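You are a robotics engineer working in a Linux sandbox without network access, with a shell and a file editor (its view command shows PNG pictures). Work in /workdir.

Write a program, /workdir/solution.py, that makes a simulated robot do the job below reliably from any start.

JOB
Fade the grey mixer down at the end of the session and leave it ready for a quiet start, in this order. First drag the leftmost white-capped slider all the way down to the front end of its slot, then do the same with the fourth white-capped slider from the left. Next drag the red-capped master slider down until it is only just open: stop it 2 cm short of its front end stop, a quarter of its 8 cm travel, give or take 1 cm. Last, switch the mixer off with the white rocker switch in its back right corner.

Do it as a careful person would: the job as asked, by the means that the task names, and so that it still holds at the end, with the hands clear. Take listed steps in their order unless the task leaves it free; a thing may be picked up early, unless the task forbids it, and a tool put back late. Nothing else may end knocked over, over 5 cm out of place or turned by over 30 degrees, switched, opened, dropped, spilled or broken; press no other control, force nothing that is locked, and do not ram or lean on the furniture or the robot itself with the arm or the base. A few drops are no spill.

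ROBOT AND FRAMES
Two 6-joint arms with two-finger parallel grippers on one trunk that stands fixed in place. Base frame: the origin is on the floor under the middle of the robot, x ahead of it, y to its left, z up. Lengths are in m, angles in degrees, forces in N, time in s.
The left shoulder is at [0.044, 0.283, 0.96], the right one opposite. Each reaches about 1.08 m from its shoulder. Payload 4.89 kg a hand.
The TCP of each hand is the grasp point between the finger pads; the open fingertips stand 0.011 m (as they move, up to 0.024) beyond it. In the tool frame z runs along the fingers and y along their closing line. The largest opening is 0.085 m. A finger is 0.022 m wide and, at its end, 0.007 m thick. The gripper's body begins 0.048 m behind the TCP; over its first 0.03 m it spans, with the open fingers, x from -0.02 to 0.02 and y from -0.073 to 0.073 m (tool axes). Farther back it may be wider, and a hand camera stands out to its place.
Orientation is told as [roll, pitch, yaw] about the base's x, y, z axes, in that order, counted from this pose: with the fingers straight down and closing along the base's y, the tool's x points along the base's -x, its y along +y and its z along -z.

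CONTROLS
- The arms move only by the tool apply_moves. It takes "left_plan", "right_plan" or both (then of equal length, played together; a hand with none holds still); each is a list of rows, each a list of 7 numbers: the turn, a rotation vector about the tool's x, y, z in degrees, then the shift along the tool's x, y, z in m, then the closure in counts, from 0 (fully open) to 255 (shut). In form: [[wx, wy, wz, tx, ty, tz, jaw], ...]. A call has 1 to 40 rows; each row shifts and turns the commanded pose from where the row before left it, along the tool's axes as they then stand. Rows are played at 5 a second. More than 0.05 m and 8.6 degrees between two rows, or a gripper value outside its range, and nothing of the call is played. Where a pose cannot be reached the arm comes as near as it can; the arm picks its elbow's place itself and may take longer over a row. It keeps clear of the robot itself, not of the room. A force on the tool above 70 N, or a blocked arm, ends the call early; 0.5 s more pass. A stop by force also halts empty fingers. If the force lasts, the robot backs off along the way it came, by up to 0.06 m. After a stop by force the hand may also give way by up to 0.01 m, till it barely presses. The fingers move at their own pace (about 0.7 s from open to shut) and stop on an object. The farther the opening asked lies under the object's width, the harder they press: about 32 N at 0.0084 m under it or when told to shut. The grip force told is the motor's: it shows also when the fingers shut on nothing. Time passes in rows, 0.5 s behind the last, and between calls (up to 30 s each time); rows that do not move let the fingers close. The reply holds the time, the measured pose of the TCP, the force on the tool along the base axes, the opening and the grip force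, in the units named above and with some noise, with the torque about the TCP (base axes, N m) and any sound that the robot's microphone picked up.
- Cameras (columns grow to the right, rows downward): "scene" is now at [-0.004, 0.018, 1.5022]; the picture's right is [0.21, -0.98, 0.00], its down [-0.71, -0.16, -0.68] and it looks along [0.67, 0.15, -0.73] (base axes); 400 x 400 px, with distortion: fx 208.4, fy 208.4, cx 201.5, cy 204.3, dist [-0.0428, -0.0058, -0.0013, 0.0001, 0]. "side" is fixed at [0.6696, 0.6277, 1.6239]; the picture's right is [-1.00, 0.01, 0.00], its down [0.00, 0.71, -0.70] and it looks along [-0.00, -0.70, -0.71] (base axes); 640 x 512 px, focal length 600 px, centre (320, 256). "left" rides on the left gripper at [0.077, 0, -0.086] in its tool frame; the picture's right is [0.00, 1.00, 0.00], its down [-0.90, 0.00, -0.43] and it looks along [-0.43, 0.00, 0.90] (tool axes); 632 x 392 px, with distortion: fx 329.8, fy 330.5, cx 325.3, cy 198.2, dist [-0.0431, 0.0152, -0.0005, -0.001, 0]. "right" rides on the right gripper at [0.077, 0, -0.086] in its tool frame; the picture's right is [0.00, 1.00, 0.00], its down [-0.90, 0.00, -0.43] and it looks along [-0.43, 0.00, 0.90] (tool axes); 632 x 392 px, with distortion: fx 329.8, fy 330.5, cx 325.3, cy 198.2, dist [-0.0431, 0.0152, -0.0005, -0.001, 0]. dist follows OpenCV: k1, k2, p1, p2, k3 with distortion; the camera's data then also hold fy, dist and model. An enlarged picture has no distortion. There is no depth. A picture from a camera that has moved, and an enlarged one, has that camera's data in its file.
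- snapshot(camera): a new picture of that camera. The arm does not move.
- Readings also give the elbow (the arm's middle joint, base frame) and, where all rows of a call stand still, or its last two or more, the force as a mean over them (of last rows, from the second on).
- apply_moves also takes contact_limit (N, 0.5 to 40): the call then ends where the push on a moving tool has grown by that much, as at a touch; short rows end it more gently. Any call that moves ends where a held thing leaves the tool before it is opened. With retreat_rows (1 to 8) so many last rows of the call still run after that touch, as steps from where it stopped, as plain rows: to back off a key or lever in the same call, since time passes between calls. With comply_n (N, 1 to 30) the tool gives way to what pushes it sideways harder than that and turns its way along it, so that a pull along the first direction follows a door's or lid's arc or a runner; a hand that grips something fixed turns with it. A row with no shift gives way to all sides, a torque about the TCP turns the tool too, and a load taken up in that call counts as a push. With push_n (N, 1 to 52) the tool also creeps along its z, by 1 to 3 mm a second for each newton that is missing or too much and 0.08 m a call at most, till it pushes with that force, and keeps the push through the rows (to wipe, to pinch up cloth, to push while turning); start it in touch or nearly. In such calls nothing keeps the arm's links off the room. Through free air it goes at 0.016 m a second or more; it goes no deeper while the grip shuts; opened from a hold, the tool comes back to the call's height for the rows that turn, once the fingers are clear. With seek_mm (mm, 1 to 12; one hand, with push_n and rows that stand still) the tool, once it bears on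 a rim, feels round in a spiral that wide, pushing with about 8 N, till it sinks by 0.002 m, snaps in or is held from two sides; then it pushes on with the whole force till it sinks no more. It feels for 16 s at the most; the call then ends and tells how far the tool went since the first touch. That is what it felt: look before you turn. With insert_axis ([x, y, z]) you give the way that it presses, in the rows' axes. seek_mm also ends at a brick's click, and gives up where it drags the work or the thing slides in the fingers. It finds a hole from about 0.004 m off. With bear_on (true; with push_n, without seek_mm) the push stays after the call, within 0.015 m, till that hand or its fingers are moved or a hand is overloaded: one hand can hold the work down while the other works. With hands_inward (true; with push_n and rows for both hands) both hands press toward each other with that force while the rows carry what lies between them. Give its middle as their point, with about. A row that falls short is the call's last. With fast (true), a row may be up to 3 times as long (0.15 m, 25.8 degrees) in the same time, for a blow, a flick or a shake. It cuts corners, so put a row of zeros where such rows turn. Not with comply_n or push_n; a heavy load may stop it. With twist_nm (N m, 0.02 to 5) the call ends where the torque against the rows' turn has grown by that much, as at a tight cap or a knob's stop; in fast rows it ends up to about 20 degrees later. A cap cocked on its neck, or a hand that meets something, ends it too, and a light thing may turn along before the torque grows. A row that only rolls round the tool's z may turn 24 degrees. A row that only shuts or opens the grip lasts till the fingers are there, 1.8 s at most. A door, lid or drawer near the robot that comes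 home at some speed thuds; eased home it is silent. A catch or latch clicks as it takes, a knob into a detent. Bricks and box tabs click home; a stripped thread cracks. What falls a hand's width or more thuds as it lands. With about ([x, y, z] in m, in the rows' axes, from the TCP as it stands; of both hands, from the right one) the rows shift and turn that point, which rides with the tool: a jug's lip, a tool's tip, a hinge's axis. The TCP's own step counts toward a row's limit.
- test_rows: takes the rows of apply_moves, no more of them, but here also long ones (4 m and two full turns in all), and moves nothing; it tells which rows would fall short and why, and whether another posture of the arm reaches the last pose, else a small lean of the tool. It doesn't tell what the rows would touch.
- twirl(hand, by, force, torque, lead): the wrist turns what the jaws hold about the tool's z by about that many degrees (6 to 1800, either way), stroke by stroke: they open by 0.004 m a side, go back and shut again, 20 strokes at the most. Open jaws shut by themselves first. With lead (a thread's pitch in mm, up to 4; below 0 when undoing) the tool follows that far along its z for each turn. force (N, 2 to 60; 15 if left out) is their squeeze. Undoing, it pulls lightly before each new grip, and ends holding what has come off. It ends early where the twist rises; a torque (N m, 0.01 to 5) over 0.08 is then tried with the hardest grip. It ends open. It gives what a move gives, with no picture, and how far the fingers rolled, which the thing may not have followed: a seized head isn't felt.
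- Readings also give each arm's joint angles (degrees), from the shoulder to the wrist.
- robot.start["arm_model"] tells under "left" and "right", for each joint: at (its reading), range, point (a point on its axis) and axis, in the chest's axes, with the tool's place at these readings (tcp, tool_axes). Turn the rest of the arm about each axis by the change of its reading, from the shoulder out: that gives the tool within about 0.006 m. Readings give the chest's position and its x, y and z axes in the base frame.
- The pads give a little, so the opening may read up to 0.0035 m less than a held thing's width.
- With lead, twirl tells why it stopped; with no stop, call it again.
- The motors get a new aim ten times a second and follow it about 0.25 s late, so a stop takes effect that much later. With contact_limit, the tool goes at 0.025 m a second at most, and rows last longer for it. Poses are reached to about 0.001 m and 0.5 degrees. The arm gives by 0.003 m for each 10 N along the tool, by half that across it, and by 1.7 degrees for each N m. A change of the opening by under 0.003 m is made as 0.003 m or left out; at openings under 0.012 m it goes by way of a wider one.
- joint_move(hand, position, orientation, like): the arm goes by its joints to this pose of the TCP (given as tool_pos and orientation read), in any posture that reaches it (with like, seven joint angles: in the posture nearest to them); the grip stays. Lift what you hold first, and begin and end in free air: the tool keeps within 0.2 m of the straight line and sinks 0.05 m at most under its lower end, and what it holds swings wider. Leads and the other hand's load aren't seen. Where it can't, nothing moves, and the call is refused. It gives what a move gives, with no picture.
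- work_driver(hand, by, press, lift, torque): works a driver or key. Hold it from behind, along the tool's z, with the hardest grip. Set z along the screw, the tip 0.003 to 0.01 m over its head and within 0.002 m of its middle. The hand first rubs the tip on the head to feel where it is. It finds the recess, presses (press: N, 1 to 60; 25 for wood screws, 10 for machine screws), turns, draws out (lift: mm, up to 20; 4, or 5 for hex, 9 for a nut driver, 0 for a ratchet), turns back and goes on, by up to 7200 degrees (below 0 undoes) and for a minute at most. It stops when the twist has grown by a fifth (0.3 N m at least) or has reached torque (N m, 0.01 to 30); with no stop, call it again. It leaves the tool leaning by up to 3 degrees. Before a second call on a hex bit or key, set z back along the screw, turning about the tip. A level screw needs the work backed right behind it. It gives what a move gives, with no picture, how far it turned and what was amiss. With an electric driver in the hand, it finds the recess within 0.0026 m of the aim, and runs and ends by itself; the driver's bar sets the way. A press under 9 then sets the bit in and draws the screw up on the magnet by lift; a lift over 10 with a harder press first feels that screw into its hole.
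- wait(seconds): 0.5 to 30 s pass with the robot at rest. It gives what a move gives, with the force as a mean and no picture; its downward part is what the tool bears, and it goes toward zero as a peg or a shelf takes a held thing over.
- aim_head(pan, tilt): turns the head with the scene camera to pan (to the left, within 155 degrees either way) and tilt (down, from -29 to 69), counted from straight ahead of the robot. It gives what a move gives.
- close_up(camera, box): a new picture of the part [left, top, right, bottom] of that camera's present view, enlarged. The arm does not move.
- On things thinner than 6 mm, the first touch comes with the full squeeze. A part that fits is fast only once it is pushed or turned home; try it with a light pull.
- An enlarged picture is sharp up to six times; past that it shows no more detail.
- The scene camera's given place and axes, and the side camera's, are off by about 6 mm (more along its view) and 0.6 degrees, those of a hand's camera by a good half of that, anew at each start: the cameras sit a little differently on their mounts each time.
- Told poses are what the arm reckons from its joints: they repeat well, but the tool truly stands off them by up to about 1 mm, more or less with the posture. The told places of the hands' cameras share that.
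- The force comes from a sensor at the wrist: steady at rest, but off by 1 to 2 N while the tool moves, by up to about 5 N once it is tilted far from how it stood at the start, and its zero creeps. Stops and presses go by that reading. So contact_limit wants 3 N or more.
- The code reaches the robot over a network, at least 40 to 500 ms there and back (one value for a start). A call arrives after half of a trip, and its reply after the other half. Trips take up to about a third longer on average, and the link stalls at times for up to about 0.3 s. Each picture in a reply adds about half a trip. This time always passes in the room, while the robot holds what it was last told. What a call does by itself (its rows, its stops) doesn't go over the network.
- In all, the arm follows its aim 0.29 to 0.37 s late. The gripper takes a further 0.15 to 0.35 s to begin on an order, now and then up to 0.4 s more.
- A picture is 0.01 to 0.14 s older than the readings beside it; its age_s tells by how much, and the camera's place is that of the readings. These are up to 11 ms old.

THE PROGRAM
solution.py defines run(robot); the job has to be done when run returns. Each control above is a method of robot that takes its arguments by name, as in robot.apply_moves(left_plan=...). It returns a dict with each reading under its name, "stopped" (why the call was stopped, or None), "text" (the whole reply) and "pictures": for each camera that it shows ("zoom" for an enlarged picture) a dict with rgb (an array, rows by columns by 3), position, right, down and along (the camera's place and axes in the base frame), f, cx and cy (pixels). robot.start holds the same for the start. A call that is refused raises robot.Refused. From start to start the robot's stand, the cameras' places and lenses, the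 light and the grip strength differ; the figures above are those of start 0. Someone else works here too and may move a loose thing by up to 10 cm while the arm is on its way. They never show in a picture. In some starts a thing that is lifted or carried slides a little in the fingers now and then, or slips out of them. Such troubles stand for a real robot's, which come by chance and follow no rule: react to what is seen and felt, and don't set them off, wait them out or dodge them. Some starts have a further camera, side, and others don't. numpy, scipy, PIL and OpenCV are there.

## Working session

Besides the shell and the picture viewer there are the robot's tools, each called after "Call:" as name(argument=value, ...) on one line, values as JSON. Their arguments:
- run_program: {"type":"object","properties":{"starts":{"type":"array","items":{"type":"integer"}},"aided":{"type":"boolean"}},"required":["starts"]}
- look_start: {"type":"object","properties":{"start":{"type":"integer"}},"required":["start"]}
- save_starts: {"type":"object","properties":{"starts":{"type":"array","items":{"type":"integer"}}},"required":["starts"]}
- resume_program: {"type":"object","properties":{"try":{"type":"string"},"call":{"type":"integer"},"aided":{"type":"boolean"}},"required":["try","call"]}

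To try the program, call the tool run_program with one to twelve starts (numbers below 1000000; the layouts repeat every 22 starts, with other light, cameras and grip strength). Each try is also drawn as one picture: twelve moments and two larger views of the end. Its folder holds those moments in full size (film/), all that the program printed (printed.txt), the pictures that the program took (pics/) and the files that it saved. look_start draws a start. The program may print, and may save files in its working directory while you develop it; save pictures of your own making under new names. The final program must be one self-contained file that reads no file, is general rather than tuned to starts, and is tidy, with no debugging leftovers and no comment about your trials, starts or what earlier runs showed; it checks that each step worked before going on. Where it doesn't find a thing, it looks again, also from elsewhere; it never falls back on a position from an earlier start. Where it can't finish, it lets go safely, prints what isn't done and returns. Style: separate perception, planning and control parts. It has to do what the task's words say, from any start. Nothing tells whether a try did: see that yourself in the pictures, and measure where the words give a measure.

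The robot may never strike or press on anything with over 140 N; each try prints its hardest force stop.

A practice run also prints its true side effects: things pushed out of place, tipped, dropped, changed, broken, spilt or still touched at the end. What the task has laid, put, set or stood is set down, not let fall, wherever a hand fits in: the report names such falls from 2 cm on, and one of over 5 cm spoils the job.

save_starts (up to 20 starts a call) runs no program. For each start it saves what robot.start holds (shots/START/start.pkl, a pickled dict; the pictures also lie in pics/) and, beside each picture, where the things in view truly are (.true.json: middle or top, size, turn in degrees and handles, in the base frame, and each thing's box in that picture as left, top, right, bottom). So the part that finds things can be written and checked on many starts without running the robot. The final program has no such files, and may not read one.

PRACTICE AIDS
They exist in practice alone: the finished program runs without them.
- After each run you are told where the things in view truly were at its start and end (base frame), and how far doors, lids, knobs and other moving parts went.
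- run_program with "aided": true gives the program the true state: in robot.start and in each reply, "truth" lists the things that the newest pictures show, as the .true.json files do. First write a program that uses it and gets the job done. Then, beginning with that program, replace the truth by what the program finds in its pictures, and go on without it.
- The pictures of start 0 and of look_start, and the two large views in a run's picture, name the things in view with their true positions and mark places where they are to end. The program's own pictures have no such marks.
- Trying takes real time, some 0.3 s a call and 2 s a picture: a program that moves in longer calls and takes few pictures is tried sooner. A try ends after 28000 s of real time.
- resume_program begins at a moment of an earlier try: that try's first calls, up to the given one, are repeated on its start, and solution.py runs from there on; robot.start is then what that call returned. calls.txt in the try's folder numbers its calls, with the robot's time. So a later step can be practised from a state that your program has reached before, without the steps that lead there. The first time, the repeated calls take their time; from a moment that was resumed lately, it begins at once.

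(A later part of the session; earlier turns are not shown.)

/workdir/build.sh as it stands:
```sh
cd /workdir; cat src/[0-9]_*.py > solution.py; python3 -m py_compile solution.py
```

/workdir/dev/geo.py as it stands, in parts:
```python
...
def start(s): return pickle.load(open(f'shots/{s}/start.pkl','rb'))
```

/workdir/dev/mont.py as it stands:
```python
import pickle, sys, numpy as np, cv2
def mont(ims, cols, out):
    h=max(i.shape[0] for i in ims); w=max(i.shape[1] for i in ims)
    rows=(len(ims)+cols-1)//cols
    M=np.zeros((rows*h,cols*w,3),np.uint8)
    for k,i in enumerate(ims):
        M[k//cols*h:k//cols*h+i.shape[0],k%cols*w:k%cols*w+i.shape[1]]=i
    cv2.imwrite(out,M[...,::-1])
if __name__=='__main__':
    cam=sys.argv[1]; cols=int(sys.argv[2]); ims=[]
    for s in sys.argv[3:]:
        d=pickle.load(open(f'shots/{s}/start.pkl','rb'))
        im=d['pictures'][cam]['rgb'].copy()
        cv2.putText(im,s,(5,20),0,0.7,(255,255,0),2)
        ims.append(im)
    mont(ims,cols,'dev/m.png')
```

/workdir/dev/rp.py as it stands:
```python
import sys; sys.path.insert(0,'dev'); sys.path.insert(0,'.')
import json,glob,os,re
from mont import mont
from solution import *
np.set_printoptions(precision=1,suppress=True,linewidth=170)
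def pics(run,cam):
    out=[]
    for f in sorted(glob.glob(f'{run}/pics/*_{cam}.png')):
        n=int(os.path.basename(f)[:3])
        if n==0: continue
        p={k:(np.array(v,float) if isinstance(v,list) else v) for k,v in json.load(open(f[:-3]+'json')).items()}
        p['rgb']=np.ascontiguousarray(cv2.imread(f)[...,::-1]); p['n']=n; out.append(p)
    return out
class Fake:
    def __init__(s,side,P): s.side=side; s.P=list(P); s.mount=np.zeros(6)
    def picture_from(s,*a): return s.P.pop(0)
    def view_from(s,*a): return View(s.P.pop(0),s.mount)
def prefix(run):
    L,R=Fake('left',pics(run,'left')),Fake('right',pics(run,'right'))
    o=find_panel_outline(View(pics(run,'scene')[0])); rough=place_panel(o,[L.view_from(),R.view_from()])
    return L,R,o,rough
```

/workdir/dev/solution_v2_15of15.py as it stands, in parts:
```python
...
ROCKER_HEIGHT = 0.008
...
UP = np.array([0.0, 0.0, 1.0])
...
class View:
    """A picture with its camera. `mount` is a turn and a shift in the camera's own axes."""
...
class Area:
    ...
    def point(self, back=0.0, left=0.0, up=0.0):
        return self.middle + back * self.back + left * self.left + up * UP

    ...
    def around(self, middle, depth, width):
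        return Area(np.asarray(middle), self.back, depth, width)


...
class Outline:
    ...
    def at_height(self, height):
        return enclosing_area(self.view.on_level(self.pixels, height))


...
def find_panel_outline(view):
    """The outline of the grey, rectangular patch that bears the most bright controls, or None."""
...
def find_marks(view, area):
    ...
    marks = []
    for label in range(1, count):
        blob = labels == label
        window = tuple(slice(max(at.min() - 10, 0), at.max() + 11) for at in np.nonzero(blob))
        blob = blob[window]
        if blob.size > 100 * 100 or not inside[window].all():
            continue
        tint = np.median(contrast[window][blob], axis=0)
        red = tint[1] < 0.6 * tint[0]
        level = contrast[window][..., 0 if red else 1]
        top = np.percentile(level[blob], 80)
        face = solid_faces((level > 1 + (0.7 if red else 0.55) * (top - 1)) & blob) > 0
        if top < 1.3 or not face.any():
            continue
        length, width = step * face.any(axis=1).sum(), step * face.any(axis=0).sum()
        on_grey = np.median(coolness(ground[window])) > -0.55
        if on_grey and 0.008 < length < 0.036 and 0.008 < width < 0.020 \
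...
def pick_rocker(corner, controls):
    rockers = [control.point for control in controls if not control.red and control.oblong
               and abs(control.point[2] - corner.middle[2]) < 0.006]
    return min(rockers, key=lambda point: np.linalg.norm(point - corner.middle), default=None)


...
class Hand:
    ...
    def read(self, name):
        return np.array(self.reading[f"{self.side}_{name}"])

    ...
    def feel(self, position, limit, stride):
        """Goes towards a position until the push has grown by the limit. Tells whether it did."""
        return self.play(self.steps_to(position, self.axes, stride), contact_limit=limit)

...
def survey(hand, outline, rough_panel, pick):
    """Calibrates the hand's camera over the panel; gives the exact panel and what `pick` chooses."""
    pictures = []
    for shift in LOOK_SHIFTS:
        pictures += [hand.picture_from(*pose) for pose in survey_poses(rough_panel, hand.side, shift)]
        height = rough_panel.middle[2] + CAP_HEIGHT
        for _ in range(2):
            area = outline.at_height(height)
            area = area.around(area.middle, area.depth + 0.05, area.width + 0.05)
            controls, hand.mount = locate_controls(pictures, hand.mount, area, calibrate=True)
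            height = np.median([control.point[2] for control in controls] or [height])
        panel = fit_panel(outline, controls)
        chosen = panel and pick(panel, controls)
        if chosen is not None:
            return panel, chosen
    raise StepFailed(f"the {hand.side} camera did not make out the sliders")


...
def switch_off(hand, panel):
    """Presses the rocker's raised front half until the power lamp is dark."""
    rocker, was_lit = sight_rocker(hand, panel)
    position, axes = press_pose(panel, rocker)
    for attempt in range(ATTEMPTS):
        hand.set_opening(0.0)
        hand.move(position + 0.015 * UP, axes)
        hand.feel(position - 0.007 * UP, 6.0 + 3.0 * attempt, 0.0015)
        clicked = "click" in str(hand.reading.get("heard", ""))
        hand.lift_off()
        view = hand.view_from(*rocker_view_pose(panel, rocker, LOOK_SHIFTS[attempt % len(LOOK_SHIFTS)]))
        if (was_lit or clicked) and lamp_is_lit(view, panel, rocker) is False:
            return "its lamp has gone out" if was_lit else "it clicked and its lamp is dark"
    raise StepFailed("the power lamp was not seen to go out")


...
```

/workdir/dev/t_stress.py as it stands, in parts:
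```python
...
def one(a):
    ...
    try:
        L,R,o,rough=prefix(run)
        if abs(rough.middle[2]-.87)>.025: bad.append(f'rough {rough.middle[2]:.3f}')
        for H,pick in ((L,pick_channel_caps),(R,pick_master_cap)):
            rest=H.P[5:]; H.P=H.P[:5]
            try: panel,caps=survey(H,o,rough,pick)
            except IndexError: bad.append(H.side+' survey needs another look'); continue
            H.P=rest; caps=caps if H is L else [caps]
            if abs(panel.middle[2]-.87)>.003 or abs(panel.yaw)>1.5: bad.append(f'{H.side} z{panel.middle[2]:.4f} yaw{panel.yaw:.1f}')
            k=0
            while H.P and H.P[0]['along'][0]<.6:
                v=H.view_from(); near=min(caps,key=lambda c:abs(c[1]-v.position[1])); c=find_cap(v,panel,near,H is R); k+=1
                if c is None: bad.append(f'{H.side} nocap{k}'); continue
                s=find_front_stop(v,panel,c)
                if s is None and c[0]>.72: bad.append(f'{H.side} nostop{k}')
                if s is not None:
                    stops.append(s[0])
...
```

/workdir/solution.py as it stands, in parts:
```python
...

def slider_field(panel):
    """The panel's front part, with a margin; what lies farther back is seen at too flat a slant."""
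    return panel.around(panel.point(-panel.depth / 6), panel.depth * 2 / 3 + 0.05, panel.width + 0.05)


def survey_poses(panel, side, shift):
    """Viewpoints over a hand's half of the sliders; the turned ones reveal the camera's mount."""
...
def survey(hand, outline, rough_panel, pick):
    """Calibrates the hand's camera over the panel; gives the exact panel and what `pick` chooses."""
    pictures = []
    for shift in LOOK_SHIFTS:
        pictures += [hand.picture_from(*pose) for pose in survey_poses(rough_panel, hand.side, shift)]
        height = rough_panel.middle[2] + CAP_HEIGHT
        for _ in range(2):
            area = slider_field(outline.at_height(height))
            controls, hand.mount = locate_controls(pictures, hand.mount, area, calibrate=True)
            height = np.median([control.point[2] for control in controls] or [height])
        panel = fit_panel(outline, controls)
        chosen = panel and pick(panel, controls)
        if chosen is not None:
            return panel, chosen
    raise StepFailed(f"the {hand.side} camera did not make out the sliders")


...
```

```bash
cd /workdir && python - <<'EOF'
import glob
def sub(old,new):
    hits=[p for p in glob.glob('src/*.py') if old in open(p).read()]
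    assert len(hits)==1,(old,hits); s=open(hits[0]).read(); assert s.count(old)==1
    open(hits[0],'w').write(s.replace(old,new))
sub("""            area = slider_field(outline.at_height(height))
""","""            area = outline.at_height(height)
            area = area.around(area.middle, area.depth + 0.05, area.width + 0.05)
""")
sub('''def slider_field(panel):
    """The panel's front part, with a margin; what lies farther back is seen at too flat a slant."""
    return panel.around(panel.point(-panel.depth / 6), panel.depth * 2 / 3 + 0.05, panel.width + 0.05)


''','')
sub("red = tint[1] < 0.6 * tint[0]","red = tint[1] < 0.75 * tint[0]")
sub("hand.feel(position - 0.007 * UP,","hand.feel(position - 0.012 * UP,")
sub("abs(control.point[2] - corner.middle[2]) < 0.006]","abs(control.point[2] - corner.middle[2]) < ROCKER_HEIGHT]")
EOF
sh build.sh; diff solution.py dev/solution_v2_15of15.py
sed -i 's/abs(panel.middle\[2\]-.87)>.003/abs(panel.middle[2]-.87)>.0055/' dev/t_stress.py
export OMP_NUM_THREADS=1 OPENBLAS_NUM_THREADS=1; time python dev/t_stress.py 1 4 runs/009_* runs/010_*;  python dev/t_stress.py 1.7 3 runs/009_* runs/010_*
```

```text
237c237
<         red = tint[1] < 0.75 * tint[0]
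---
>         red = tint[1] < 0.6 * tint[0]
460c460
<                and abs(control.point[2] - corner.middle[2]) < ROCKER_HEIGHT]
---
>                and abs(control.point[2] - corner.middle[2]) < 0.006]
695c695
<         hand.feel(position - 0.012 * UP, 6.0 + 3.0 * attempt, 0.0015)
---
>         hand.feel(position - 0.007 * UP, 6.0 + 3.0 * attempt, 0.0015)
60 cases, 0 flagged; lamp lit min 1.61 dark max 1.07; stops 672.9..676.7 mean 674.7
start1010 s4000 ['lamp [1.4 1.3 1. ]']
start1111 s5001 ['EXC AttributeError("\'NoneType\' object has no attribute \'at_height\'")']
start202 s7000 ['EXC AttributeError("\'NoneType\' object has no attribute \'at_height\'")']
start303 s8002 ['right z0.8779 yaw0.4', 'rocker [ 953.5 -228.4  882.8]']
start404 s9001 ['EXC AttributeError("\'NoneType\' object has no attribute \'at_height\'")']
45 cases, 5 flagged; lamp lit min 1.36 dark max 1.13; stops 672.8..676.9 mean 674.6
real	3m17.086s
user	6m1.093s
sys	0m26.623s
```

```bash
cd /workdir && cat > dev/t_outline.py <<'EOF'
from rp import *
def degrade(p,seed,amp):
    rng=np.random.default_rng(seed)
    for cam in ('left','right','scene'):
        g,b,n=(np.exp(rng.uniform(-.4,.3)*amp)*np.exp(rng.uniform(-.08,.08,3)*amp),rng.uniform(0,.9)*amp,rng.uniform(0,4)*amp)
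    im=p['rgb'].astype(np.float32)*g.astype(np.float32)
    if b>.2: im=cv2.GaussianBlur(im,(0,0),b)
    p['rgb']=np.clip(im+rng.normal(0,1,im.shape)*n,0,255).astype(np.uint8); return g,b,n
if __name__=='__main__':
    ims=[]
    for run,seed in (('010_start1111',5001),('010_start202',7000),('010_start404',9001)):
        p=pics('runs/'+run,'scene')[0]; ims.append(cv2.resize(p['rgb'][140:260,120:280],None,fx=2.5,fy=2.5)); print(degrade(p,seed,1.7), find_panel_outline(View(p)) is not None)
        ims.append(cv2.resize(p['rgb'][140:260,120:280],None,fx=2.5,fy=2.5))
    mont(ims[::2]+ims[1::2],3,'dev/m.png')
EOF
python dev/t_outline.py
```

```text
(array([1. , 0.9, 0.9]), 1.5191101712114408, 0.8956905574895814) False
(array([1.2, 1.2, 1.3]), 1.5135853705291848, 5.613534978476507) True
(array([0.5, 0.6, 0.5]), 1.5246725135521517, 2.629776557365998) True
```

View /workdir/dev/m.png

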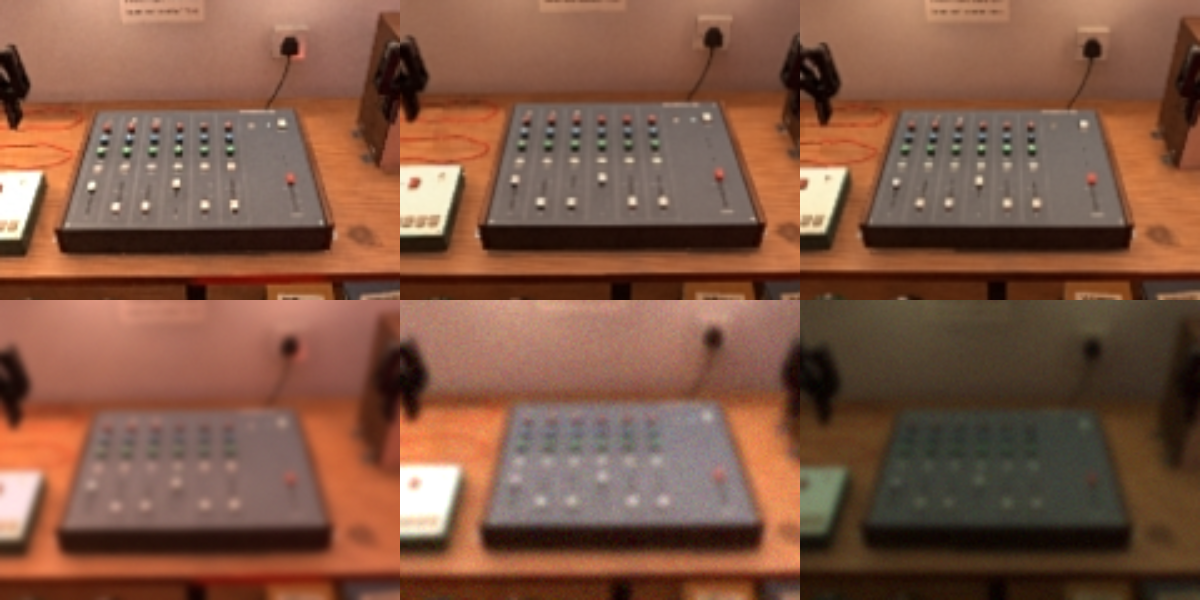

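```bash
cd /workdir && cat > dev/t_spots.py <<'EOF'
from rp import *
import pickle
P=[pics(r,'scene')[0] for r in sorted(glob.glob('runs/009*')+glob.glob('runs/010*'))]
P+=[pickle.load(open(f,'rb'))['pictures']['scene'] for f in sorted(glob.glob('shots/*/start.pkl'))]
C=[]
for p in P:
    v=View(p); o=find_panel_outline(v)
    if o is None: print('none'); continue
    a=o.at_height(.87); row=[]
    for blur in (0,.7,1.0):
        g=cv2.GaussianBlur(v.rgb[...,1],(0,0),blur) if blur else v.rgb[...,1]
        s=cv2.medianBlur(np.ascontiguousarray(g),15).astype(np.float32)
        m=cv2.connectedComponentsWithStats((g>1.3*s+5).astype(np.uint8))[3][1:]
        row.append(sum(cv2.pointPolygonTest(o.pixels[:,None],tuple(q),True)>2 for q in m))
    C.append(row+[a.depth*1e3,a.width*1e3])
C=np.array(C); print(len(C),'min',C.min(0),'p10',np.percentile(C,10,0),'median',np.median(C,0),'max',C.max(0))
EOF
python dev/t_spots.py
```

```text
75 min [ 19.   13.   11.  379.8 465.8] p10 [ 26.4  16.   13.  387.4 470.3] median [ 31.   21.   13.  400.5 478.5] max [ 47.   30.   17.  424.1 501.4]
```

Call:
run_program(starts=[2001,3152,4203,5354,6405,7556,8607,9758,10809,11960,123461,987662])

```text
start 2001: the program ran to its end; ended at 136 s after 78 calls; force stops 0; side effects: none; picture: runs/011_start2001/film.png
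truly, at the start (base frame, m): mixer channel one fader middle [0.735, 0.22, 0.879], slid to 0.06 (shut 0.0, open 0.08); mixer channel four fader middle [0.74, 0.055, 0.879], slid to 0.065 (shut 0.0, open 0.08); mixer master fader middle [0.75, -0.17, 0.879], slid to 0.075 (shut 0.0, open 0.08); mixer power switch middle [0.955, -0.18, 0.874], turned to 7.0 degrees (shut -7.0, open 7.0); mixer channel two fader middle [0.675, 0.165, 0.879], slid to 0.0 (shut 0.0, open 0.08); drum machine step sixteen key middle [0.66, 0.361, 0.852], slid to -0.0 (shut 0.0, open 0.003); drum machine step fifteen key middle [0.66, 0.385, 0.852], slid to -0.0 (shut 0.0, open 0.003); drum machine step fourteen key middle [0.659, 0.408, 0.852], slid to -0.0 (shut 0.0, open 0.003); mixer channel three fader middle [0.675, 0.11, 0.879], slid to 0.0 (shut 0.0, open 0.08); drum machine step thirteen key middle [0.658, 0.431, 0.852], slid to -0.0 (shut 0.0, open 0.003); drum machine step twelve key middle [0.657, 0.455, 0.852], slid to -0.0 (shut 0.0, open 0.003); modular synthesizer step one knob middle [0.861, -0.423, 1.002], turned to 30.0 degrees (shut 0.0, open 270.0); mixer channel one mute key middle [0.802, 0.22, 0.873], slid to -0.0 (shut 0.0, open 0.003); drum machine step eleven key middle [0.656, 0.478, 0.852], slid to -0.0 (shut 0.0, open 0.003); modular synthesizer step two knob middle [0.861, -0.458, 1.002], turned to 80.0 degrees (shut 0.0, open 270.0); mixer channel two mute key middle [0.802, 0.165, 0.873], slid to -0.0 (shut 0.0, open 0.003)
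truly, at the end (base frame, m): mixer channel one fader middle [0.675, 0.22, 0.879], slid to -0.0 (shut 0.0, open 0.08); mixer channel four fader middle [0.675, 0.055, 0.879], slid to -0.0 (shut 0.0, open 0.08); mixer master fader middle [0.694, -0.17, 0.879], slid to 0.0194 (shut 0.0, open 0.08); mixer power switch middle [0.955, -0.18, 0.874], turned to -7.0 degrees (shut -7.0, open 7.0); mixer channel two fader middle [0.675, 0.165, 0.879], slid to 0.0 (shut 0.0, open 0.08); drum machine step sixteen key middle [0.66, 0.361, 0.852], slid to -0.0 (shut 0.0, open 0.003); drum machine step fifteen key middle [0.66, 0.385, 0.852], slid to -0.0 (shut 0.0, open 0.003); drum machine step fourteen key middle [0.659, 0.408, 0.852], slid to -0.0 (shut 0.0, open 0.003); mixer channel three fader middle [0.675, 0.11, 0.879], slid to 0.0 (shut 0.0, open 0.08); drum machine step thirteen key middle [0.658, 0.431, 0.852], slid to -0.0 (shut 0.0, open 0.003); drum machine step twelve key middle [0.657, 0.455, 0.852], slid to -0.0 (shut 0.0, open 0.003); mixer channel six fader middle [0.675, -0.055, 0.879], slid to 0.0 (shut 0.0, open 0.08); drum machine step eleven key middle [0.656, 0.478, 0.852], slid to -0.0 (shut 0.0, open 0.003); modular synthesizer step one knob middle [0.861, -0.423, 1.002], turned to 30.0 degrees (shut 0.0, open 270.0); drum machine step ten key middle [0.655, 0.502, 0.852], slid to -0.0 (shut 0.0, open 0.003); mixer channel one mute key middle [0.802, 0.22, 0.873], slid to -0.0 (shut 0.0, open 0.003)
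truly, parts that move: mixer channel one fader slides from 0 (shut) to 80 (open) mm: 60 at the start, -0 to 60 on the way, -0 at the end; mixer channel four fader slides from 0 (shut) to 80 (open) mm: 65 at the start, -0 to 65 on the way, -0 at the end; mixer master fader slides from 0 (shut) to 80 (open) mm: 75 at the start, 19.4 to 75 on the way, 19.4 at the end; mixer power switch turns from -7 (shut) to 7 (open) degrees: 7 at the start, -7 to 7 on the way, -7 at the end; mixer channel two fader slides from 0 (shut) to 80 (open) mm: 0 at the start, 0 to 0 on the way, 0 at the end; drum machine step sixteen key slides from 0 (shut) to 3 (open) mm: -0 at the start, -0 to -0 on the way, -0 at the end; drum machine step fifteen key slides from 0 (shut) to 3 (open) mm: -0 at the start, -0 to -0 on the way, -0 at the end; drum machine step fourteen key slides from 0 (shut) to 3 (open) mm: -0 at the start, -0 to -0 on the way, -0 at the end
Done: close slider 1; its stop was felt, and it is seen 0.7 mm from it.
Done: close slider 4; its stop was felt, and it is seen 0.3 mm from it.
Done: set the master; it is seen 20.0 mm from its front stop.
Done: switch the mixer off; its lamp has gone out.

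start 3152: the program ran to its end; ended at 144 s after 78 calls; force stops 0; side effects: none; picture: runs/011_start3152/film.png
truly, at the start (base frame, m): mixer channel one fader middle [0.735, 0.27, 0.879], slid to 0.06 (shut 0.0, open 0.08); mixer channel four fader middle [0.74, 0.105, 0.879], slid to 0.065 (shut 0.0, open 0.08); mixer master fader middle [0.75, -0.12, 0.879], slid to 0.075 (shut 0.0, open 0.08); mixer power switch middle [0.955, -0.13, 0.874], turned to 7.0 degrees (shut -7.0, open 7.0); mixer channel two fader middle [0.675, 0.215, 0.879], slid to 0.0 (shut 0.0, open 0.08); mixer channel three fader middle [0.675, 0.16, 0.879], slid to 0.0 (shut 0.0, open 0.08); drum machine step sixteen key middle [0.66, 0.411, 0.852], slid to -0.0 (shut 0.0, open 0.003); drum machine step fifteen key middle [0.66, 0.435, 0.852], slid to -0.0 (shut 0.0, open 0.003); drum machine step fourteen key middle [0.659, 0.458, 0.852], slid to -0.0 (shut 0.0, open 0.003); mixer channel six fader middle [0.675, -0.005, 0.879], slid to 0.0 (shut 0.0, open 0.08); drum machine step thirteen key middle [0.658, 0.481, 0.852], slid to -0.0 (shut 0.0, open 0.003); modular synthesizer step one knob middle [0.861, -0.373, 1.002], turned to 30.0 degrees (shut 0.0, open 270.0); mixer channel five fader middle [0.675, 0.05, 0.879], slid to 0.0 (shut 0.0, open 0.08); drum machine step twelve key middle [0.657, 0.505, 0.852], slid to -0.0 (shut 0.0, open 0.003); modular synthesizer step two knob middle [0.861, -0.408, 1.002], turned to 80.0 degrees (shut 0.0, open 270.0); mixer channel one mute key middle [0.802, 0.27, 0.873], slid to -0.0 (shut 0.0, open 0.003)
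truly, at the end (base frame, m): mixer channel one fader middle [0.675, 0.27, 0.879], slid to -0.0 (shut 0.0, open 0.08); mixer channel four fader middle [0.675, 0.105, 0.879], slid to -0.0 (shut 0.0, open 0.08); mixer master fader middle [0.694, -0.12, 0.879], slid to 0.019 (shut 0.0, open 0.08); mixer power switch middle [0.955, -0.13, 0.874], turned to -7.0 degrees (shut -7.0, open 7.0); mixer channel two fader middle [0.675, 0.215, 0.879], slid to 0.0 (shut 0.0, open 0.08); mixer channel three fader middle [0.675, 0.16, 0.879], slid to 0.0 (shut 0.0, open 0.08); modular synthesizer step one knob middle [0.861, -0.373, 1.002], turned to 30.0 degrees (shut 0.0, open 270.0); modular synthesizer step two knob middle [0.861, -0.408, 1.002], turned to 80.0 degrees (shut 0.0, open 270.0); mixer channel five fader middle [0.675, 0.05, 0.879], slid to 0.0 (shut 0.0, open 0.08); patch lead plug middle [0.648, -0.405, 0.806], turned -124.0 degrees; mixer channel one mute key middle [0.802, 0.27, 0.873], slid to -0.0 (shut 0.0, open 0.003); modular synthesizer step three knob middle [0.861, -0.443, 1.002], turned to 130.0 degrees (shut 0.0, open 270.0); mixer channel two mute key middle [0.802, 0.215, 0.873], slid to -0.0 (shut 0.0, open 0.003); modular synthesizer step four knob middle [0.861, -0.478, 1.002], turned to 180.0 degrees (shut 0.0, open 270.0); patch lead plug middle [0.7, -0.405, 0.806], turned -121.0 degrees; mixer channel three mute key middle [0.802, 0.16, 0.873], slid to -0.0 (shut 0.0, open 0.003)
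truly, parts that move: mixer channel one fader slides from 0 (shut) to 80 (open) mm: 60 at the start, 0 to 60 on the way, -0 at the end; mixer channel four fader slides from 0 (shut) to 80 (open) mm: 65 at the start, -0 to 65.1 on the way, -0 at the end; mixer master fader slides from 0 (shut) to 80 (open) mm: 75 at the start, 19 to 75 on the way, 19 at the end; mixer power switch turns from -7 (shut) to 7 (open) degrees: 7 at the start, -7 to 7 on the way, -7 at the end; mixer channel two fader slides from 0 (shut) to 80 (open) mm: 0 at the start, 0 to 0 on the way, 0 at the end; mixer channel three fader slides from 0 (shut) to 80 (open) mm: 0 at the start, 0 to 0 on the way, 0 at the end; drum machine step sixteen key slides from 0 (shut) to 3 (open) mm: -0 at the start, -0 to -0 on the way, -0 at the end; drum machine step fifteen key slides from 0 (shut) to 3 (open) mm: -0 at the start, -0 to -0 on the way, -0 at the end
Done: close slider 1; its stop was felt, and it is seen 0.8 mm from it.
Done: close slider 4; its stop was felt, and it is seen 0.7 mm from it.
Done: set the master; it is seen 20.0 mm from its front stop.
Done: switch the mixer off; its lamp has gone out.

start 4203: the program ran to its end; ended at 139 s after 78 calls; force stops 0; side effects: none; picture: runs/011_start4203/film.png
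truly, at the start (base frame, m): mixer channel one fader middle [0.735, 0.17, 0.879], slid to 0.06 (shut 0.0, open 0.08); mixer channel four fader middle [0.74, 0.005, 0.879], slid to 0.065 (shut 0.0, open 0.08); mixer master fader middle [0.75, -0.22, 0.879], slid to 0.075 (shut 0.0, open 0.08); mixer power switch middle [0.955, -0.23, 0.874], turned to 7.0 degrees (shut -7.0, open 7.0); mixer channel two fader middle [0.675, 0.115, 0.879], slid to 0.0 (shut 0.0, open 0.08); mixer channel three fader middle [0.675, 0.06, 0.879], slid to 0.0 (shut 0.0, open 0.08); mixer channel six fader middle [0.675, -0.105, 0.879], slid to 0.0 (shut 0.0, open 0.08); mixer channel five fader middle [0.675, -0.05, 0.879], slid to 0.0 (shut 0.0, open 0.08); drum machine step sixteen key middle [0.66, 0.311, 0.852], slid to -0.0 (shut 0.0, open 0.003); drum machine step fifteen key middle [0.66, 0.335, 0.852], slid to -0.0 (shut 0.0, open 0.003)
truly, at the end (base frame, m): mixer channel one fader middle [0.675, 0.17, 0.879], slid to -0.0 (shut 0.0, open 0.08); mixer channel four fader middle [0.675, 0.005, 0.879], slid to -0.0 (shut 0.0, open 0.08); mixer master fader middle [0.693, -0.22, 0.879], slid to 0.0184 (shut 0.0, open 0.08); mixer power switch middle [0.955, -0.23, 0.874], turned to -7.0 degrees (shut -7.0, open 7.0); mixer channel two fader middle [0.675, 0.115, 0.879], slid to 0.0 (shut 0.0, open 0.08); mixer channel six fader middle [0.675, -0.105, 0.879], slid to 0.0 (shut 0.0, open 0.08); mixer channel three fader middle [0.675, 0.06, 0.879], slid to 0.0 (shut 0.0, open 0.08); mixer channel five fader middle [0.675, -0.05, 0.879], slid to 0.0 (shut 0.0, open 0.08); modular synthesizer step one knob middle [0.861, -0.473, 1.002], turned to 30.0 degrees (shut 0.0,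 open 270.0); mixer channel one mute key middle [0.802, 0.17, 0.873], slid to -0.0 (shut 0.0, open 0.003); modular synthesizer step two knob middle [0.861, -0.508, 1.002], turned to 80.0 degrees (shut 0.0, open 270.0); mixer channel two mute key middle [0.802, 0.115, 0.873], slid to -0.0 (shut 0.0, open 0.003)
truly, parts that move: mixer channel one fader slides from 0 (shut) to 80 (open) mm: 60 at the start, -0 to 60 on the way, -0 at the end; mixer channel four fader slides from 0 (shut) to 80 (open) mm: 65 at the start, -0 to 65 on the way, -0 at the end; mixer master fader slides from 0 (shut) to 80 (open) mm: 75 at the start, 18.4 to 75 on the way, 18.4 at the end; mixer power switch turns from -7 (shut) to 7 (open) degrees: 7 at the start, -7 to 7 on the way, -7 at the end; mixer channel two fader slides from 0 (shut) to 80 (open) mm: 0 at the start, 0 to 0 on the way, 0 at the end; mixer channel three fader slides from 0 (shut) to 80 (open) mm: 0 at the start, 0 to 0 on the way, 0 at the end; mixer channel six fader slides from 0 (shut) to 80 (open) mm: 0 at the start, 0 to 0 on the way, 0 at the end; mixer channel five fader slides from 0 (shut) to 80 (open) mm: 0 at the start, 0 to 0 on the way, 0 at the end
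Done: close slider 1; its stop was felt, and it is seen -0.0 mm from it.
Done: close slider 4; its stop was felt, and it is seen 0.3 mm from it.
Done: set the master; it is seen 19.0 mm from its front stop.
Done: switch the mixer off; its lamp has gone out.

start 5354: the program ran to its end; ended at 150 s after 78 calls; force stops 0; side effects: none; picture: runs/011_start5354/film.png
truly, at the start (base frame, m): mixer channel one fader middle [0.735, 0.22, 0.879], slid to 0.06 (shut 0.0, open 0.08); mixer channel four fader middle [0.74, 0.055, 0.879], slid to 0.065 (shut 0.0, open 0.08); mixer master fader middle [0.75, -0.17, 0.879], slid to 0.075 (shut 0.0, open 0.08); mixer power switch middle [0.955, -0.18, 0.874], turned to 7.0 degrees (shut -7.0, open 7.0); mixer channel three fader middle [0.675, 0.11, 0.879], slid to 0.0 (shut 0.0, open 0.08); mixer channel two fader middle [0.675, 0.165, 0.879], slid to 0.0 (shut 0.0, open 0.08); mixer channel five fader middle [0.675, 0.0, 0.879], slid to 0.0 (shut 0.0, open 0.08)
truly, at the end (base frame, m): mixer channel one fader middle [0.675, 0.22, 0.879], slid to -0.0 (shut 0.0, open 0.08); mixer channel four fader middle [0.675, 0.055, 0.879], slid to -0.0 (shut 0.0, open 0.08); mixer master fader middle [0.694, -0.17, 0.879], slid to 0.0187 (shut 0.0, open 0.08); mixer power switch middle [0.955, -0.18, 0.874], turned to -7.0 degrees (shut -7.0, open 7.0); mixer channel two fader middle [0.675, 0.165, 0.879], slid to 0.0 (shut 0.0, open 0.08); mixer channel three fader middle [0.675, 0.11, 0.879], slid to 0.0 (shut 0.0, open 0.08); mixer channel six fader middle [0.675, -0.055, 0.879], slid to 0.0 (shut 0.0, open 0.08); modular synthesizer step one knob middle [0.861, -0.423, 1.002], turned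 to 30.0 degrees (shut 0.0, open 270.0); mixer channel one mute key middle [0.802, 0.22, 0.873], slid to -0.0 (shut 0.0, open 0.003); modular synthesizer step two knob middle [0.861, -0.458, 1.002], turned to 80.0 degrees (shut 0.0, open 270.0); drum machine step nine key middle [0.655, 0.525, 0.852], slid to -0.0 (shut 0.0, open 0.003); mixer channel two mute key middle [0.802, 0.165, 0.873], slid to -0.0 (shut 0.0, open 0.003); patch lead plug middle [0.648, -0.455, 0.806], turned -124.0 degrees; drum machine start key middle [0.71, 0.489, 0.852], slid to -0.0 (shut 0.0, open 0.003); mixer channel five fader middle [0.675, 0.0, 0.879], slid to 0.0 (shut 0.0, open 0.08); modular synthesizer step three knob middle [0.861, -0.493, 1.002], turned to 130.0 degrees (shut 0.0, open 270.0)
truly, parts that move: mixer channel one fader slides from 0 (shut) to 80 (open) mm: 60 at the start, -0 to 60 on the way, -0 at the end; mixer channel four fader slides from 0 (shut) to 80 (open) mm: 65 at the start, -0 to 65 on the way, -0 at the end; mixer master fader slides from 0 (shut) to 80 (open) mm: 75 at the start, 18.7 to 75 on the way, 18.7 at the end; mixer power switch turns from -7 (shut) to 7 (open) degrees: 7 at the start, -7 to 7 on the way, -7 at the end; mixer channel three fader slides from 0 (shut) to 80 (open) mm: 0 at the start, 0 to 0 on the way, 0 at the end; mixer channel two fader slides from 0 (shut) to 80 (open) mm: 0 at the start, 0 to 0 on the way, 0 at the end; mixer channel five fader slides from 0 (shut) to 80 (open) mm: 0 at the start, 0 to 0 on the way, 0 at the end; drum machine step sixteen key slides from 0 (shut) to 3 (open) mm: -0 at the start, -0 to -0 on the way, -0 at the end
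Done: close slider 1; its stop was felt, and it is seen 1.8 mm from it.
Done: close slider 4; its stop was felt, and it is seen -0.0 mm from it.
Done: set the master; it is seen 19.5 mm from its front stop.
Done: switch the mixer off; its lamp has gone out.

start 6405: the program ran to its end; ended at 129 s after 79 calls; force stops 0; side effects: none; picture: runs/011_start6405/film.png
truly, at the start (base frame, m): mixer channel one fader middle [0.735, 0.27, 0.879], slid to 0.06 (shut 0.0, open 0.08); mixer channel four fader middle [0.74, 0.105, 0.879], slid to 0.065 (shut 0.0, open 0.08); mixer master fader middle [0.75, -0.12, 0.879], slid to 0.075 (shut 0.0, open 0.08); mixer power switch middle [0.955, -0.13, 0.874], turned to 7.0 degrees (shut -7.0, open 7.0); mixer channel six fader middle [0.675, -0.005, 0.879], slid to 0.0 (shut 0.0, open 0.08); mixer channel two fader middle [0.675, 0.215, 0.879], slid to 0.0 (shut 0.0, open 0.08); mixer channel five fader middle [0.675, 0.05, 0.879], slid to 0.0 (shut 0.0, open 0.08); mixer channel three fader middle [0.675, 0.16, 0.879], slid to 0.0 (shut 0.0, open 0.08); modular synthesizer step one knob middle [0.861, -0.373, 1.002], turned to 30.0 degrees (shut 0.0, open 270.0); modular synthesizer step two knob middle [0.861, -0.408, 1.002], turned to 80.0 degrees (shut 0.0, open 270.0); patch lead plug middle [0.648, -0.405, 0.806], turned -124.0 degrees; mixer channel six mute key middle [0.802, -0.005, 0.873], slid to -0.0 (shut 0.0, open 0.003); drum machine step sixteen key middle [0.66, 0.411, 0.852], slid to -0.0 (shut 0.0, open 0.003); patch lead plug middle [0.7, -0.405, 0.806], turned -121.0 degrees; modular synthesizer step three knob middle [0.861, -0.443, 1.002], turned to 130.0 degrees (shut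 0.0, open 270.0)
truly, at the end (base frame, m): mixer channel one fader middle [0.675, 0.27, 0.879], slid to -0.0 (shut 0.0, open 0.08); mixer channel four fader middle [0.675, 0.105, 0.879], slid to -0.0 (shut 0.0, open 0.08); mixer master fader middle [0.695, -0.12, 0.879], slid to 0.0196 (shut 0.0, open 0.08); mixer power switch middle [0.955, -0.13, 0.874], turned to -7.0 degrees (shut -7.0, open 7.0); mixer channel two fader middle [0.675, 0.215, 0.879], slid to 0.0 (shut 0.0, open 0.08); mixer channel three fader middle [0.675, 0.16, 0.879], slid to 0.0 (shut 0.0, open 0.08); drum machine step sixteen key middle [0.66, 0.411, 0.852], slid to -0.0 (shut 0.0, open 0.003); drum machine step fifteen key middle [0.659, 0.435, 0.852], slid to -0.0 (shut 0.0, open 0.003); modular synthesizer step one knob middle [0.861, -0.373, 1.002], turned to 30.0 degrees (shut 0.0, open 270.0); modular synthesizer step two knob middle [0.861, -0.408, 1.002], turned to 80.0 degrees (shut 0.0, open 270.0); mixer channel five fader middle [0.675, 0.05, 0.879], slid to 0.0 (shut 0.0, open 0.08); patch lead plug middle [0.648, -0.405, 0.806], turned -124.0 degrees; modular synthesizer step three knob middle [0.861, -0.443, 1.002], turned to 130.0 degrees (shut 0.0, open 270.0); mixer channel one mute key middle [0.802, 0.27, 0.873], slid to -0.0 (shut 0.0, open 0.003); mixer channel two mute key middle [0.802, 0.215, 0.873], slid to -0.0 (shut 0.0, open 0.003); modular synthesizer step four knob middle [0.861, -0.478, 1.002], turned to 180.0 degrees (shut 0.0, open 270.0)
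truly, parts that move: mixer channel one fader slides from 0 (shut) to 80 (open) mm: 60 at the start, -0 to 60.1 on the way, -0 at the end; mixer channel four fader slides from 0 (shut) to 80 (open) mm: 65 at the start, -0 to 65.2 on the way, -0 at the end; mixer master fader slides from 0 (shut) to 80 (open) mm: 75 at the start, 19.6 to 75 on the way, 19.6 at the end; mixer power switch turns from -7 (shut) to 7 (open) degrees: 7 at the start, -7 to 7 on the way, -7 at the end; mixer channel six fader slides from 0 (shut) to 80 (open) mm: 0 at the start, 0 to 0 on the way, 0 at the end; mixer channel two fader slides from 0 (shut) to 80 (open) mm: 0 at the start, 0 to 0 on the way, 0 at the end; mixer channel five fader slides from 0 (shut) to 80 (open) mm: 0 at the start, 0 to 0 on the way, 0 at the end; mixer channel three fader slides from 0 (shut) to 80 (open) mm: 0 at the start, 0 to 0 on the way, 0 at the end
Done: close slider 1; its stop was felt, and it is seen 0.9 mm from it.
Done: close slider 4; its stop was felt, and it is seen 0.2 mm from it.
Done: set the master; it is seen 20.5 mm from its front stop.
Done: switch the mixer off; its lamp has gone out.

start 7556: the program ran to its end; ended at 137 s after 79 calls; force stops 0; side effects: none; picture: runs/011_start7556/film.png
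truly, at the start (base frame, m): mixer channel one fader middle [0.735, 0.17, 0.879], slid to 0.06 (shut 0.0, open 0.08); mixer channel four fader middle [0.74, 0.005, 0.879], slid to 0.065 (shut 0.0, open 0.08); mixer master fader middle [0.75, -0.22, 0.879], slid to 0.075 (shut 0.0, open 0.08); mixer power switch middle [0.955, -0.23, 0.874], turned to 7.0 degrees (shut -7.0, open 7.0); mixer channel two fader middle [0.675, 0.115, 0.879], slid to 0.0 (shut 0.0, open 0.08); drum machine step sixteen key middle [0.66, 0.311, 0.852], slid to -0.0 (shut 0.0, open 0.003); mixer channel three fader middle [0.675, 0.06, 0.879], slid to 0.0 (shut 0.0, open 0.08); drum machine step fifteen key middle [0.659, 0.335, 0.852], slid to -0.0 (shut 0.0, open 0.003); drum machine step fourteen key middle [0.659, 0.358, 0.852], slid to -0.0 (shut 0.0, open 0.003); drum machine step thirteen key middle [0.658, 0.382, 0.852], slid to -0.0 (shut 0.0, open 0.003); drum machine step twelve key middle [0.657, 0.405, 0.852], slid to -0.0 (shut 0.0, open 0.003); drum machine step eleven key middle [0.656, 0.429, 0.852], slid to -0.0 (shut 0.0, open 0.003); mixer channel six fader middle [0.675, -0.105, 0.879], slid to 0.0 (shut 0.0, open 0.08); mixer channel one mute key middle [0.802, 0.17, 0.873], slid to -0.0 (shut 0.0, open 0.003); drum machine step ten key middle [0.655, 0.452, 0.852], slid to -0.0 (shut 0.0, open 0.003); mixer channel two mute key middle [0.802, 0.115, 0.873], slid to -0.0 (shut 0.0, open 0.003)
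truly, at the end (base frame, m): mixer channel one fader middle [0.675, 0.17, 0.879], slid to 0.0 (shut 0.0, open 0.08); mixer channel four fader middle [0.675, 0.005, 0.879], slid to -0.0 (shut 0.0, open 0.08); mixer master fader middle [0.695, -0.22, 0.879], slid to 0.0203 (shut 0.0, open 0.08); mixer power switch middle [0.955, -0.23, 0.874], turned to -7.0 degrees (shut -7.0, open 7.0); mixer channel two fader middle [0.675, 0.115, 0.879], slid to 0.0 (shut 0.0, open 0.08); mixer channel six fader middle [0.675, -0.105, 0.879], slid to 0.0 (shut 0.0, open 0.08); mixer channel three fader middle [0.675, 0.06, 0.879], slid to 0.0 (shut 0.0, open 0.08); mixer channel five fader middle [0.675, -0.05, 0.879], slid to 0.0 (shut 0.0, open 0.08); drum machine start key middle [0.71, 0.44, 0.852], slid to -0.0 (shut 0.0, open 0.003); modular synthesizer step one knob middle [0.861, -0.473, 1.002], turned to 30.0 degrees (shut 0.0, open 270.0); mixer channel one mute key middle [0.802, 0.17, 0.873], slid to -0.0 (shut 0.0, open 0.003); modular synthesizer step two knob middle [0.861, -0.508, 1.002], turned to 80.0 degrees (shut 0.0, open 270.0); mixer channel two mute key middle [0.802, 0.115, 0.873], slid to -0.0 (shut 0.0, open 0.003)
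truly, parts that move: mixer channel one fader slides from 0 (shut) to 80 (open) mm: 60 at the start, 0 to 60 on the way, 0 at the end; mixer channel four fader slides from 0 (shut) to 80 (open) mm: 65 at the start, 0 to 65 on the way, -0 at the end; mixer master fader slides from 0 (shut) to 80 (open) mm: 75 at the start, 20.3 to 75 on the way, 20.3 at the end; mixer power switch turns from -7 (shut) to 7 (open) degrees: 7 at the start, -7 to 7 on the way, -7 at the end; mixer channel two fader slides from 0 (shut) to 80 (open) mm: 0 at the start, 0 to 0 on the way, 0 at the end; drum machine step sixteen key slides from 0 (shut) to 3 (open) mm: -0 at the start, -0 to -0 on the way, -0 at the end; mixer channel three fader slides from 0 (shut) to 80 (open) mm: 0 at the start, 0 to 0 on the way, 0 at the end; drum machine step fifteen key slides from 0 (shut) to 3 (open) mm: -0 at the start, -0 to -0 on the way, -0 at the end
Done: close slider 1; its stop was felt, and it is seen 0.1 mm from it.
Done: close slider 4; its stop was felt, and it is seen 0.3 mm from it.
Done: set the master; it is seen 21.0 mm from its front stop.
Done: switch the mixer off; its lamp has gone out.

start 8607: the program ran to its end; ended at 137 s after 78 calls; force stops 0; side effects: none; picture: runs/011_start8607/film.png
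truly, at the start (base frame, m): mixer channel one fader middle [0.735, 0.22, 0.879], slid to 0.06 (shut 0.0, open 0.08); mixer channel four fader middle [0.74, 0.055, 0.879], slid to 0.065 (shut 0.0, open 0.08); mixer master fader middle [0.75, -0.17, 0.879], slid to 0.075 (shut 0.0, open 0.08); mixer power switch middle [0.955, -0.18, 0.874], turned to 7.0 degrees (shut -7.0, open 7.0); mixer channel two fader middle [0.675, 0.165, 0.879], slid to 0.0 (shut 0.0, open 0.08); mixer channel three fader middle [0.675, 0.11, 0.879], slid to 0.0 (shut 0.0, open 0.08); mixer channel five fader middle [0.675, 0.0, 0.879], slid to 0.0 (shut 0.0, open 0.08); drum machine step sixteen key middle [0.66, 0.361, 0.852], slid to -0.0 (shut 0.0, open 0.003); mixer channel six fader middle [0.675, -0.055, 0.879], slid to 0.0 (shut 0.0, open 0.08); mixer channel two mute key middle [0.802, 0.165, 0.873], slid to -0.0 (shut 0.0, open 0.003); drum machine step fifteen key middle [0.66, 0.385, 0.852], slid to -0.0 (shut 0.0, open 0.003); mixer channel one mute key middle [0.802, 0.22, 0.873], slid to -0.0 (shut 0.0, open 0.003); mixer channel three mute key middle [0.802, 0.11, 0.873], slid to -0.0 (shut 0.0, open 0.003); drum machine step fourteen key middle [0.659, 0.408, 0.852], slid to -0.0 (shut 0.0, open 0.003); mixer channel four mute key middle [0.802, 0.055, 0.873], slid to -0.0 (shut 0.0, open 0.003); mixer channel two bass knob middle [0.845, 0.165, 0.879], turned to 135.0 degrees (shut 0.0, open 270.0)
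truly, at the end (base frame, m): mixer channel one fader middle [0.675, 0.22, 0.879], slid to -0.0 (shut 0.0, open 0.08); mixer channel four fader middle [0.675, 0.055, 0.879], slid to -0.0 (shut 0.0, open 0.08); mixer master fader middle [0.694, -0.17, 0.879], slid to 0.0192 (shut 0.0, open 0.08); mixer power switch middle [0.955, -0.18, 0.874], turned to -7.0 degrees (shut -7.0, open 7.0); mixer channel two fader middle [0.675, 0.165, 0.879], slid to 0.0 (shut 0.0, open 0.08); drum machine step sixteen key middle [0.66, 0.361, 0.852], slid to -0.0 (shut 0.0, open 0.003); drum machine step fifteen key middle [0.66, 0.385, 0.852], slid to -0.0 (shut 0.0, open 0.003); drum machine step fourteen key middle [0.659, 0.408, 0.852], slid to -0.0 (shut 0.0, open 0.003); mixer channel three fader middle [0.675, 0.11, 0.879], slid to 0.0 (shut 0.0, open 0.08); drum machine step thirteen key middle [0.658, 0.431, 0.852], slid to -0.0 (shut 0.0, open 0.003); drum machine step twelve key middle [0.657, 0.455, 0.852], slid to -0.0 (shut 0.0, open 0.003); drum machine step eleven key middle [0.656, 0.478, 0.852], slid to -0.0 (shut 0.0, open 0.003); mixer channel six fader middle [0.675, -0.055, 0.879], slid to 0.0 (shut 0.0, open 0.08); modular synthesizer step one knob middle [0.861, -0.423, 1.002], turned to 30.0 degrees (shut 0.0, open 270.0); drum machine step ten key middle [0.655, 0.502, 0.852], slid to -0.0 (shut 0.0, open 0.003); mixer channel one mute key middle [0.802, 0.22, 0.873], slid to -0.0 (shut 0.0, open 0.003)
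truly, parts that move: mixer channel one fader slides from 0 (shut) to 80 (open) mm: 60 at the start, -0 to 60.1 on the way, -0 at the end; mixer channel four fader slides from 0 (shut) to 80 (open) mm: 65 at the start, -0 to 65 on the way, -0 at the end; mixer master fader slides from 0 (shut) to 80 (open) mm: 75 at the start, 19.2 to 75 on the way, 19.2 at the end; mixer power switch turns from -7 (shut) to 7 (open) degrees: 7 at the start, -7 to 7 on the way, -7 at the end; mixer channel two fader slides from 0 (shut) to 80 (open) mm: 0 at the start, 0 to 0 on the way, 0 at the end; mixer channel three fader slides from 0 (shut) to 80 (open) mm: 0 at the start, 0 to 0 on the way, 0 at the end; mixer channel five fader slides from 0 (shut) to 80 (open) mm: 0 at the start, 0 to 0 on the way, 0 at the end; drum machine step sixteen key slides from 0 (shut) to 3 (open) mm: -0 at the start, -0 to -0 on the way, -0 at the end
Done: close slider 1; its stop was felt, and it is seen 0.3 mm from it.
Done: close slider 4; its stop was felt, and it is seen 0.3 mm from it.
Done: set the master; it is seen 20.0 mm from its front stop.
Done: switch the mixer off; its lamp has gone out.

start 9758: the program ran to its end; ended at 139 s after 79 calls; force stops 0; side effects: none; picture: runs/011_start9758/film.png
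truly, at the start (base frame, m): mixer channel one fader middle [0.735, 0.27, 0.879], slid to 0.06 (shut 0.0, open 0.08); mixer channel four fader middle [0.74, 0.105, 0.879], slid to 0.065 (shut 0.0, open 0.08); mixer master fader middle [0.75, -0.12, 0.879], slid to 0.075 (shut 0.0, open 0.08); mixer power switch middle [0.955, -0.13, 0.874], turned to 7.0 degrees (shut -7.0, open 7.0); mixer channel two fader middle [0.675, 0.215, 0.879], slid to 0.0 (shut 0.0, open 0.08); mixer channel three fader middle [0.675, 0.16, 0.879], slid to 0.0 (shut 0.0, open 0.08); mixer channel five fader middle [0.675, 0.05, 0.879], slid to 0.0 (shut 0.0, open 0.08); mixer channel six fader middle [0.675, -0.005, 0.879], slid to 0.0 (shut 0.0, open 0.08); drum machine step sixteen key middle [0.66, 0.411, 0.852], slid to -0.0 (shut 0.0, open 0.003); mixer channel two mute key middle [0.802, 0.215, 0.873], slid to -0.0 (shut 0.0, open 0.003); mixer channel three mute key middle [0.802, 0.16, 0.873], slid to -0.0 (shut 0.0, open 0.003); mixer channel one mute key middle [0.802, 0.27, 0.873], slid to -0.0 (shut 0.0, open 0.003); drum machine step fifteen key middle [0.66, 0.435, 0.852], slid to -0.0 (shut 0.0, open 0.003); mixer channel four mute key middle [0.802, 0.105, 0.873], slid to -0.0 (shut 0.0, open 0.003); modular synthesizer step one knob middle [0.861, -0.373, 1.002], turned to 30.0 degrees (shut 0.0, open 270.0); drum machine step fourteen key middle [0.659, 0.458, 0.852], slid to -0.0 (shut 0.0, open 0.003)
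truly, at the end (base frame, m): mixer channel one fader middle [0.675, 0.27, 0.879], slid to -0.0 (shut 0.0, open 0.08); mixer channel four fader middle [0.675, 0.105, 0.879], slid to -0.0 (shut 0.0, open 0.08); mixer master fader middle [0.695, -0.12, 0.879], slid to 0.0204 (shut 0.0, open 0.08); mixer power switch middle [0.955, -0.13, 0.874], turned to -7.0 degrees (shut -7.0, open 7.0); mixer channel two fader middle [0.675, 0.215, 0.879], slid to 0.0 (shut 0.0, open 0.08); mixer channel three fader middle [0.675, 0.16, 0.879], slid to 0.0 (shut 0.0, open 0.08); drum machine step sixteen key middle [0.66, 0.411, 0.852], slid to -0.0 (shut 0.0, open 0.003); drum machine step fifteen key middle [0.66, 0.435, 0.852], slid to -0.0 (shut 0.0, open 0.003); modular synthesizer step one knob middle [0.861, -0.373, 1.002], turned to 30.0 degrees (shut 0.0, open 270.0); drum machine step fourteen key middle [0.659, 0.458, 0.852], slid to -0.0 (shut 0.0, open 0.003); modular synthesizer step two knob middle [0.861, -0.408, 1.002], turned to 80.0 degrees (shut 0.0, open 270.0); mixer channel five fader middle [0.675, 0.05, 0.879], slid to 0.0 (shut 0.0, open 0.08); patch lead plug middle [0.648, -0.405, 0.806], turned -124.0 degrees; modular synthesizer step three knob middle [0.861, -0.443, 1.002], turned to 130.0 degrees (shut 0.0, open 270.0); mixer channel one mute key middle [0.802, 0.27, 0.873], slid to -0.0 (shut 0.0, open 0.003); mixer channel two mute key middle [0.802, 0.215, 0.873], slid to -0.0 (shut 0.0, open 0.003)
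truly, parts that move: mixer channel one fader slides from 0 (shut) to 80 (open) mm: 60 at the start, -0 to 60 on the way, -0 at the end; mixer channel four fader slides from 0 (shut) to 80 (open) mm: 65 at the start, -0 to 65 on the way, -0 at the end; mixer master fader slides from 0 (shut) to 80 (open) mm: 75 at the start, 20.4 to 75 on the way, 20.4 at the end; mixer power switch turns from -7 (shut) to 7 (open) degrees: 7 at the start, -7 to 7 on the way, -7 at the end; mixer channel two fader slides from 0 (shut) to 80 (open) mm: 0 at the start, 0 to 0 on the way, 0 at the end; mixer channel three fader slides from 0 (shut) to 80 (open) mm: 0 at the start, 0 to 0 on the way, 0 at the end; mixer channel five fader slides from 0 (shut) to 80 (open) mm: 0 at the start, 0 to 0 on the way, 0 at the end; mixer channel six fader slides from 0 (shut) to 80 (open) mm: 0 at the start, 0 to 0 on the way, 0 at the end
Done: close slider 1; its stop was felt, and it is seen 0.9 mm from it.
Done: close slider 4; its stop was felt, and it is seen 0.7 mm from it.
Done: set the master; it is seen 21.0 mm from its front stop.
Done: switch the mixer off; its lamp has gone out.

start 10809: the program ran to its end; ended at 134 s after 78 calls; force stops 0; side effects: none; picture: runs/011_start10809/film.png
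truly, at the start (base frame, m): mixer channel one fader middle [0.735, 0.17, 0.879], slid to 0.06 (shut 0.0, open 0.08); mixer channel four fader middle [0.74, 0.005, 0.879], slid to 0.065 (shut 0.0, open 0.08); mixer master fader middle [0.75, -0.22, 0.879], slid to 0.075 (shut 0.0, open 0.08); mixer power switch middle [0.955, -0.23, 0.874], turned to 7.0 degrees (shut -7.0, open 7.0); mixer channel two fader middle [0.675, 0.115, 0.879], slid to 0.0 (shut 0.0, open 0.08); mixer channel three fader middle [0.675, 0.06, 0.879], slid to 0.0 (shut 0.0, open 0.08); mixer channel five fader middle [0.675, -0.05, 0.879], slid to 0.0 (shut 0.0, open 0.08); drum machine step sixteen key middle [0.66, 0.311, 0.852], slid to -0.0 (shut 0.0, open 0.003); mixer channel six fader middle [0.675, -0.105, 0.879], slid to 0.0 (shut 0.0, open 0.08); drum machine step fifteen key middle [0.66, 0.335, 0.852], slid to -0.0 (shut 0.0, open 0.003); mixer channel two mute key middle [0.802, 0.115, 0.873], slid to -0.0 (shut 0.0, open 0.003); mixer channel one mute key middle [0.802, 0.17, 0.873], slid to -0.0 (shut 0.0, open 0.003); drum machine step fourteen key middle [0.659, 0.358, 0.852], slid to -0.0 (shut 0.0, open 0.003); mixer channel three mute key middle [0.802, 0.06, 0.873], slid to -0.0 (shut 0.0, open 0.003); drum machine step thirteen key middle [0.658, 0.381, 0.852], slid to -0.0 (shut 0.0, open 0.003); mixer channel four mute key middle [0.802, 0.005, 0.873], slid to -0.0 (shut 0.0, open 0.003)
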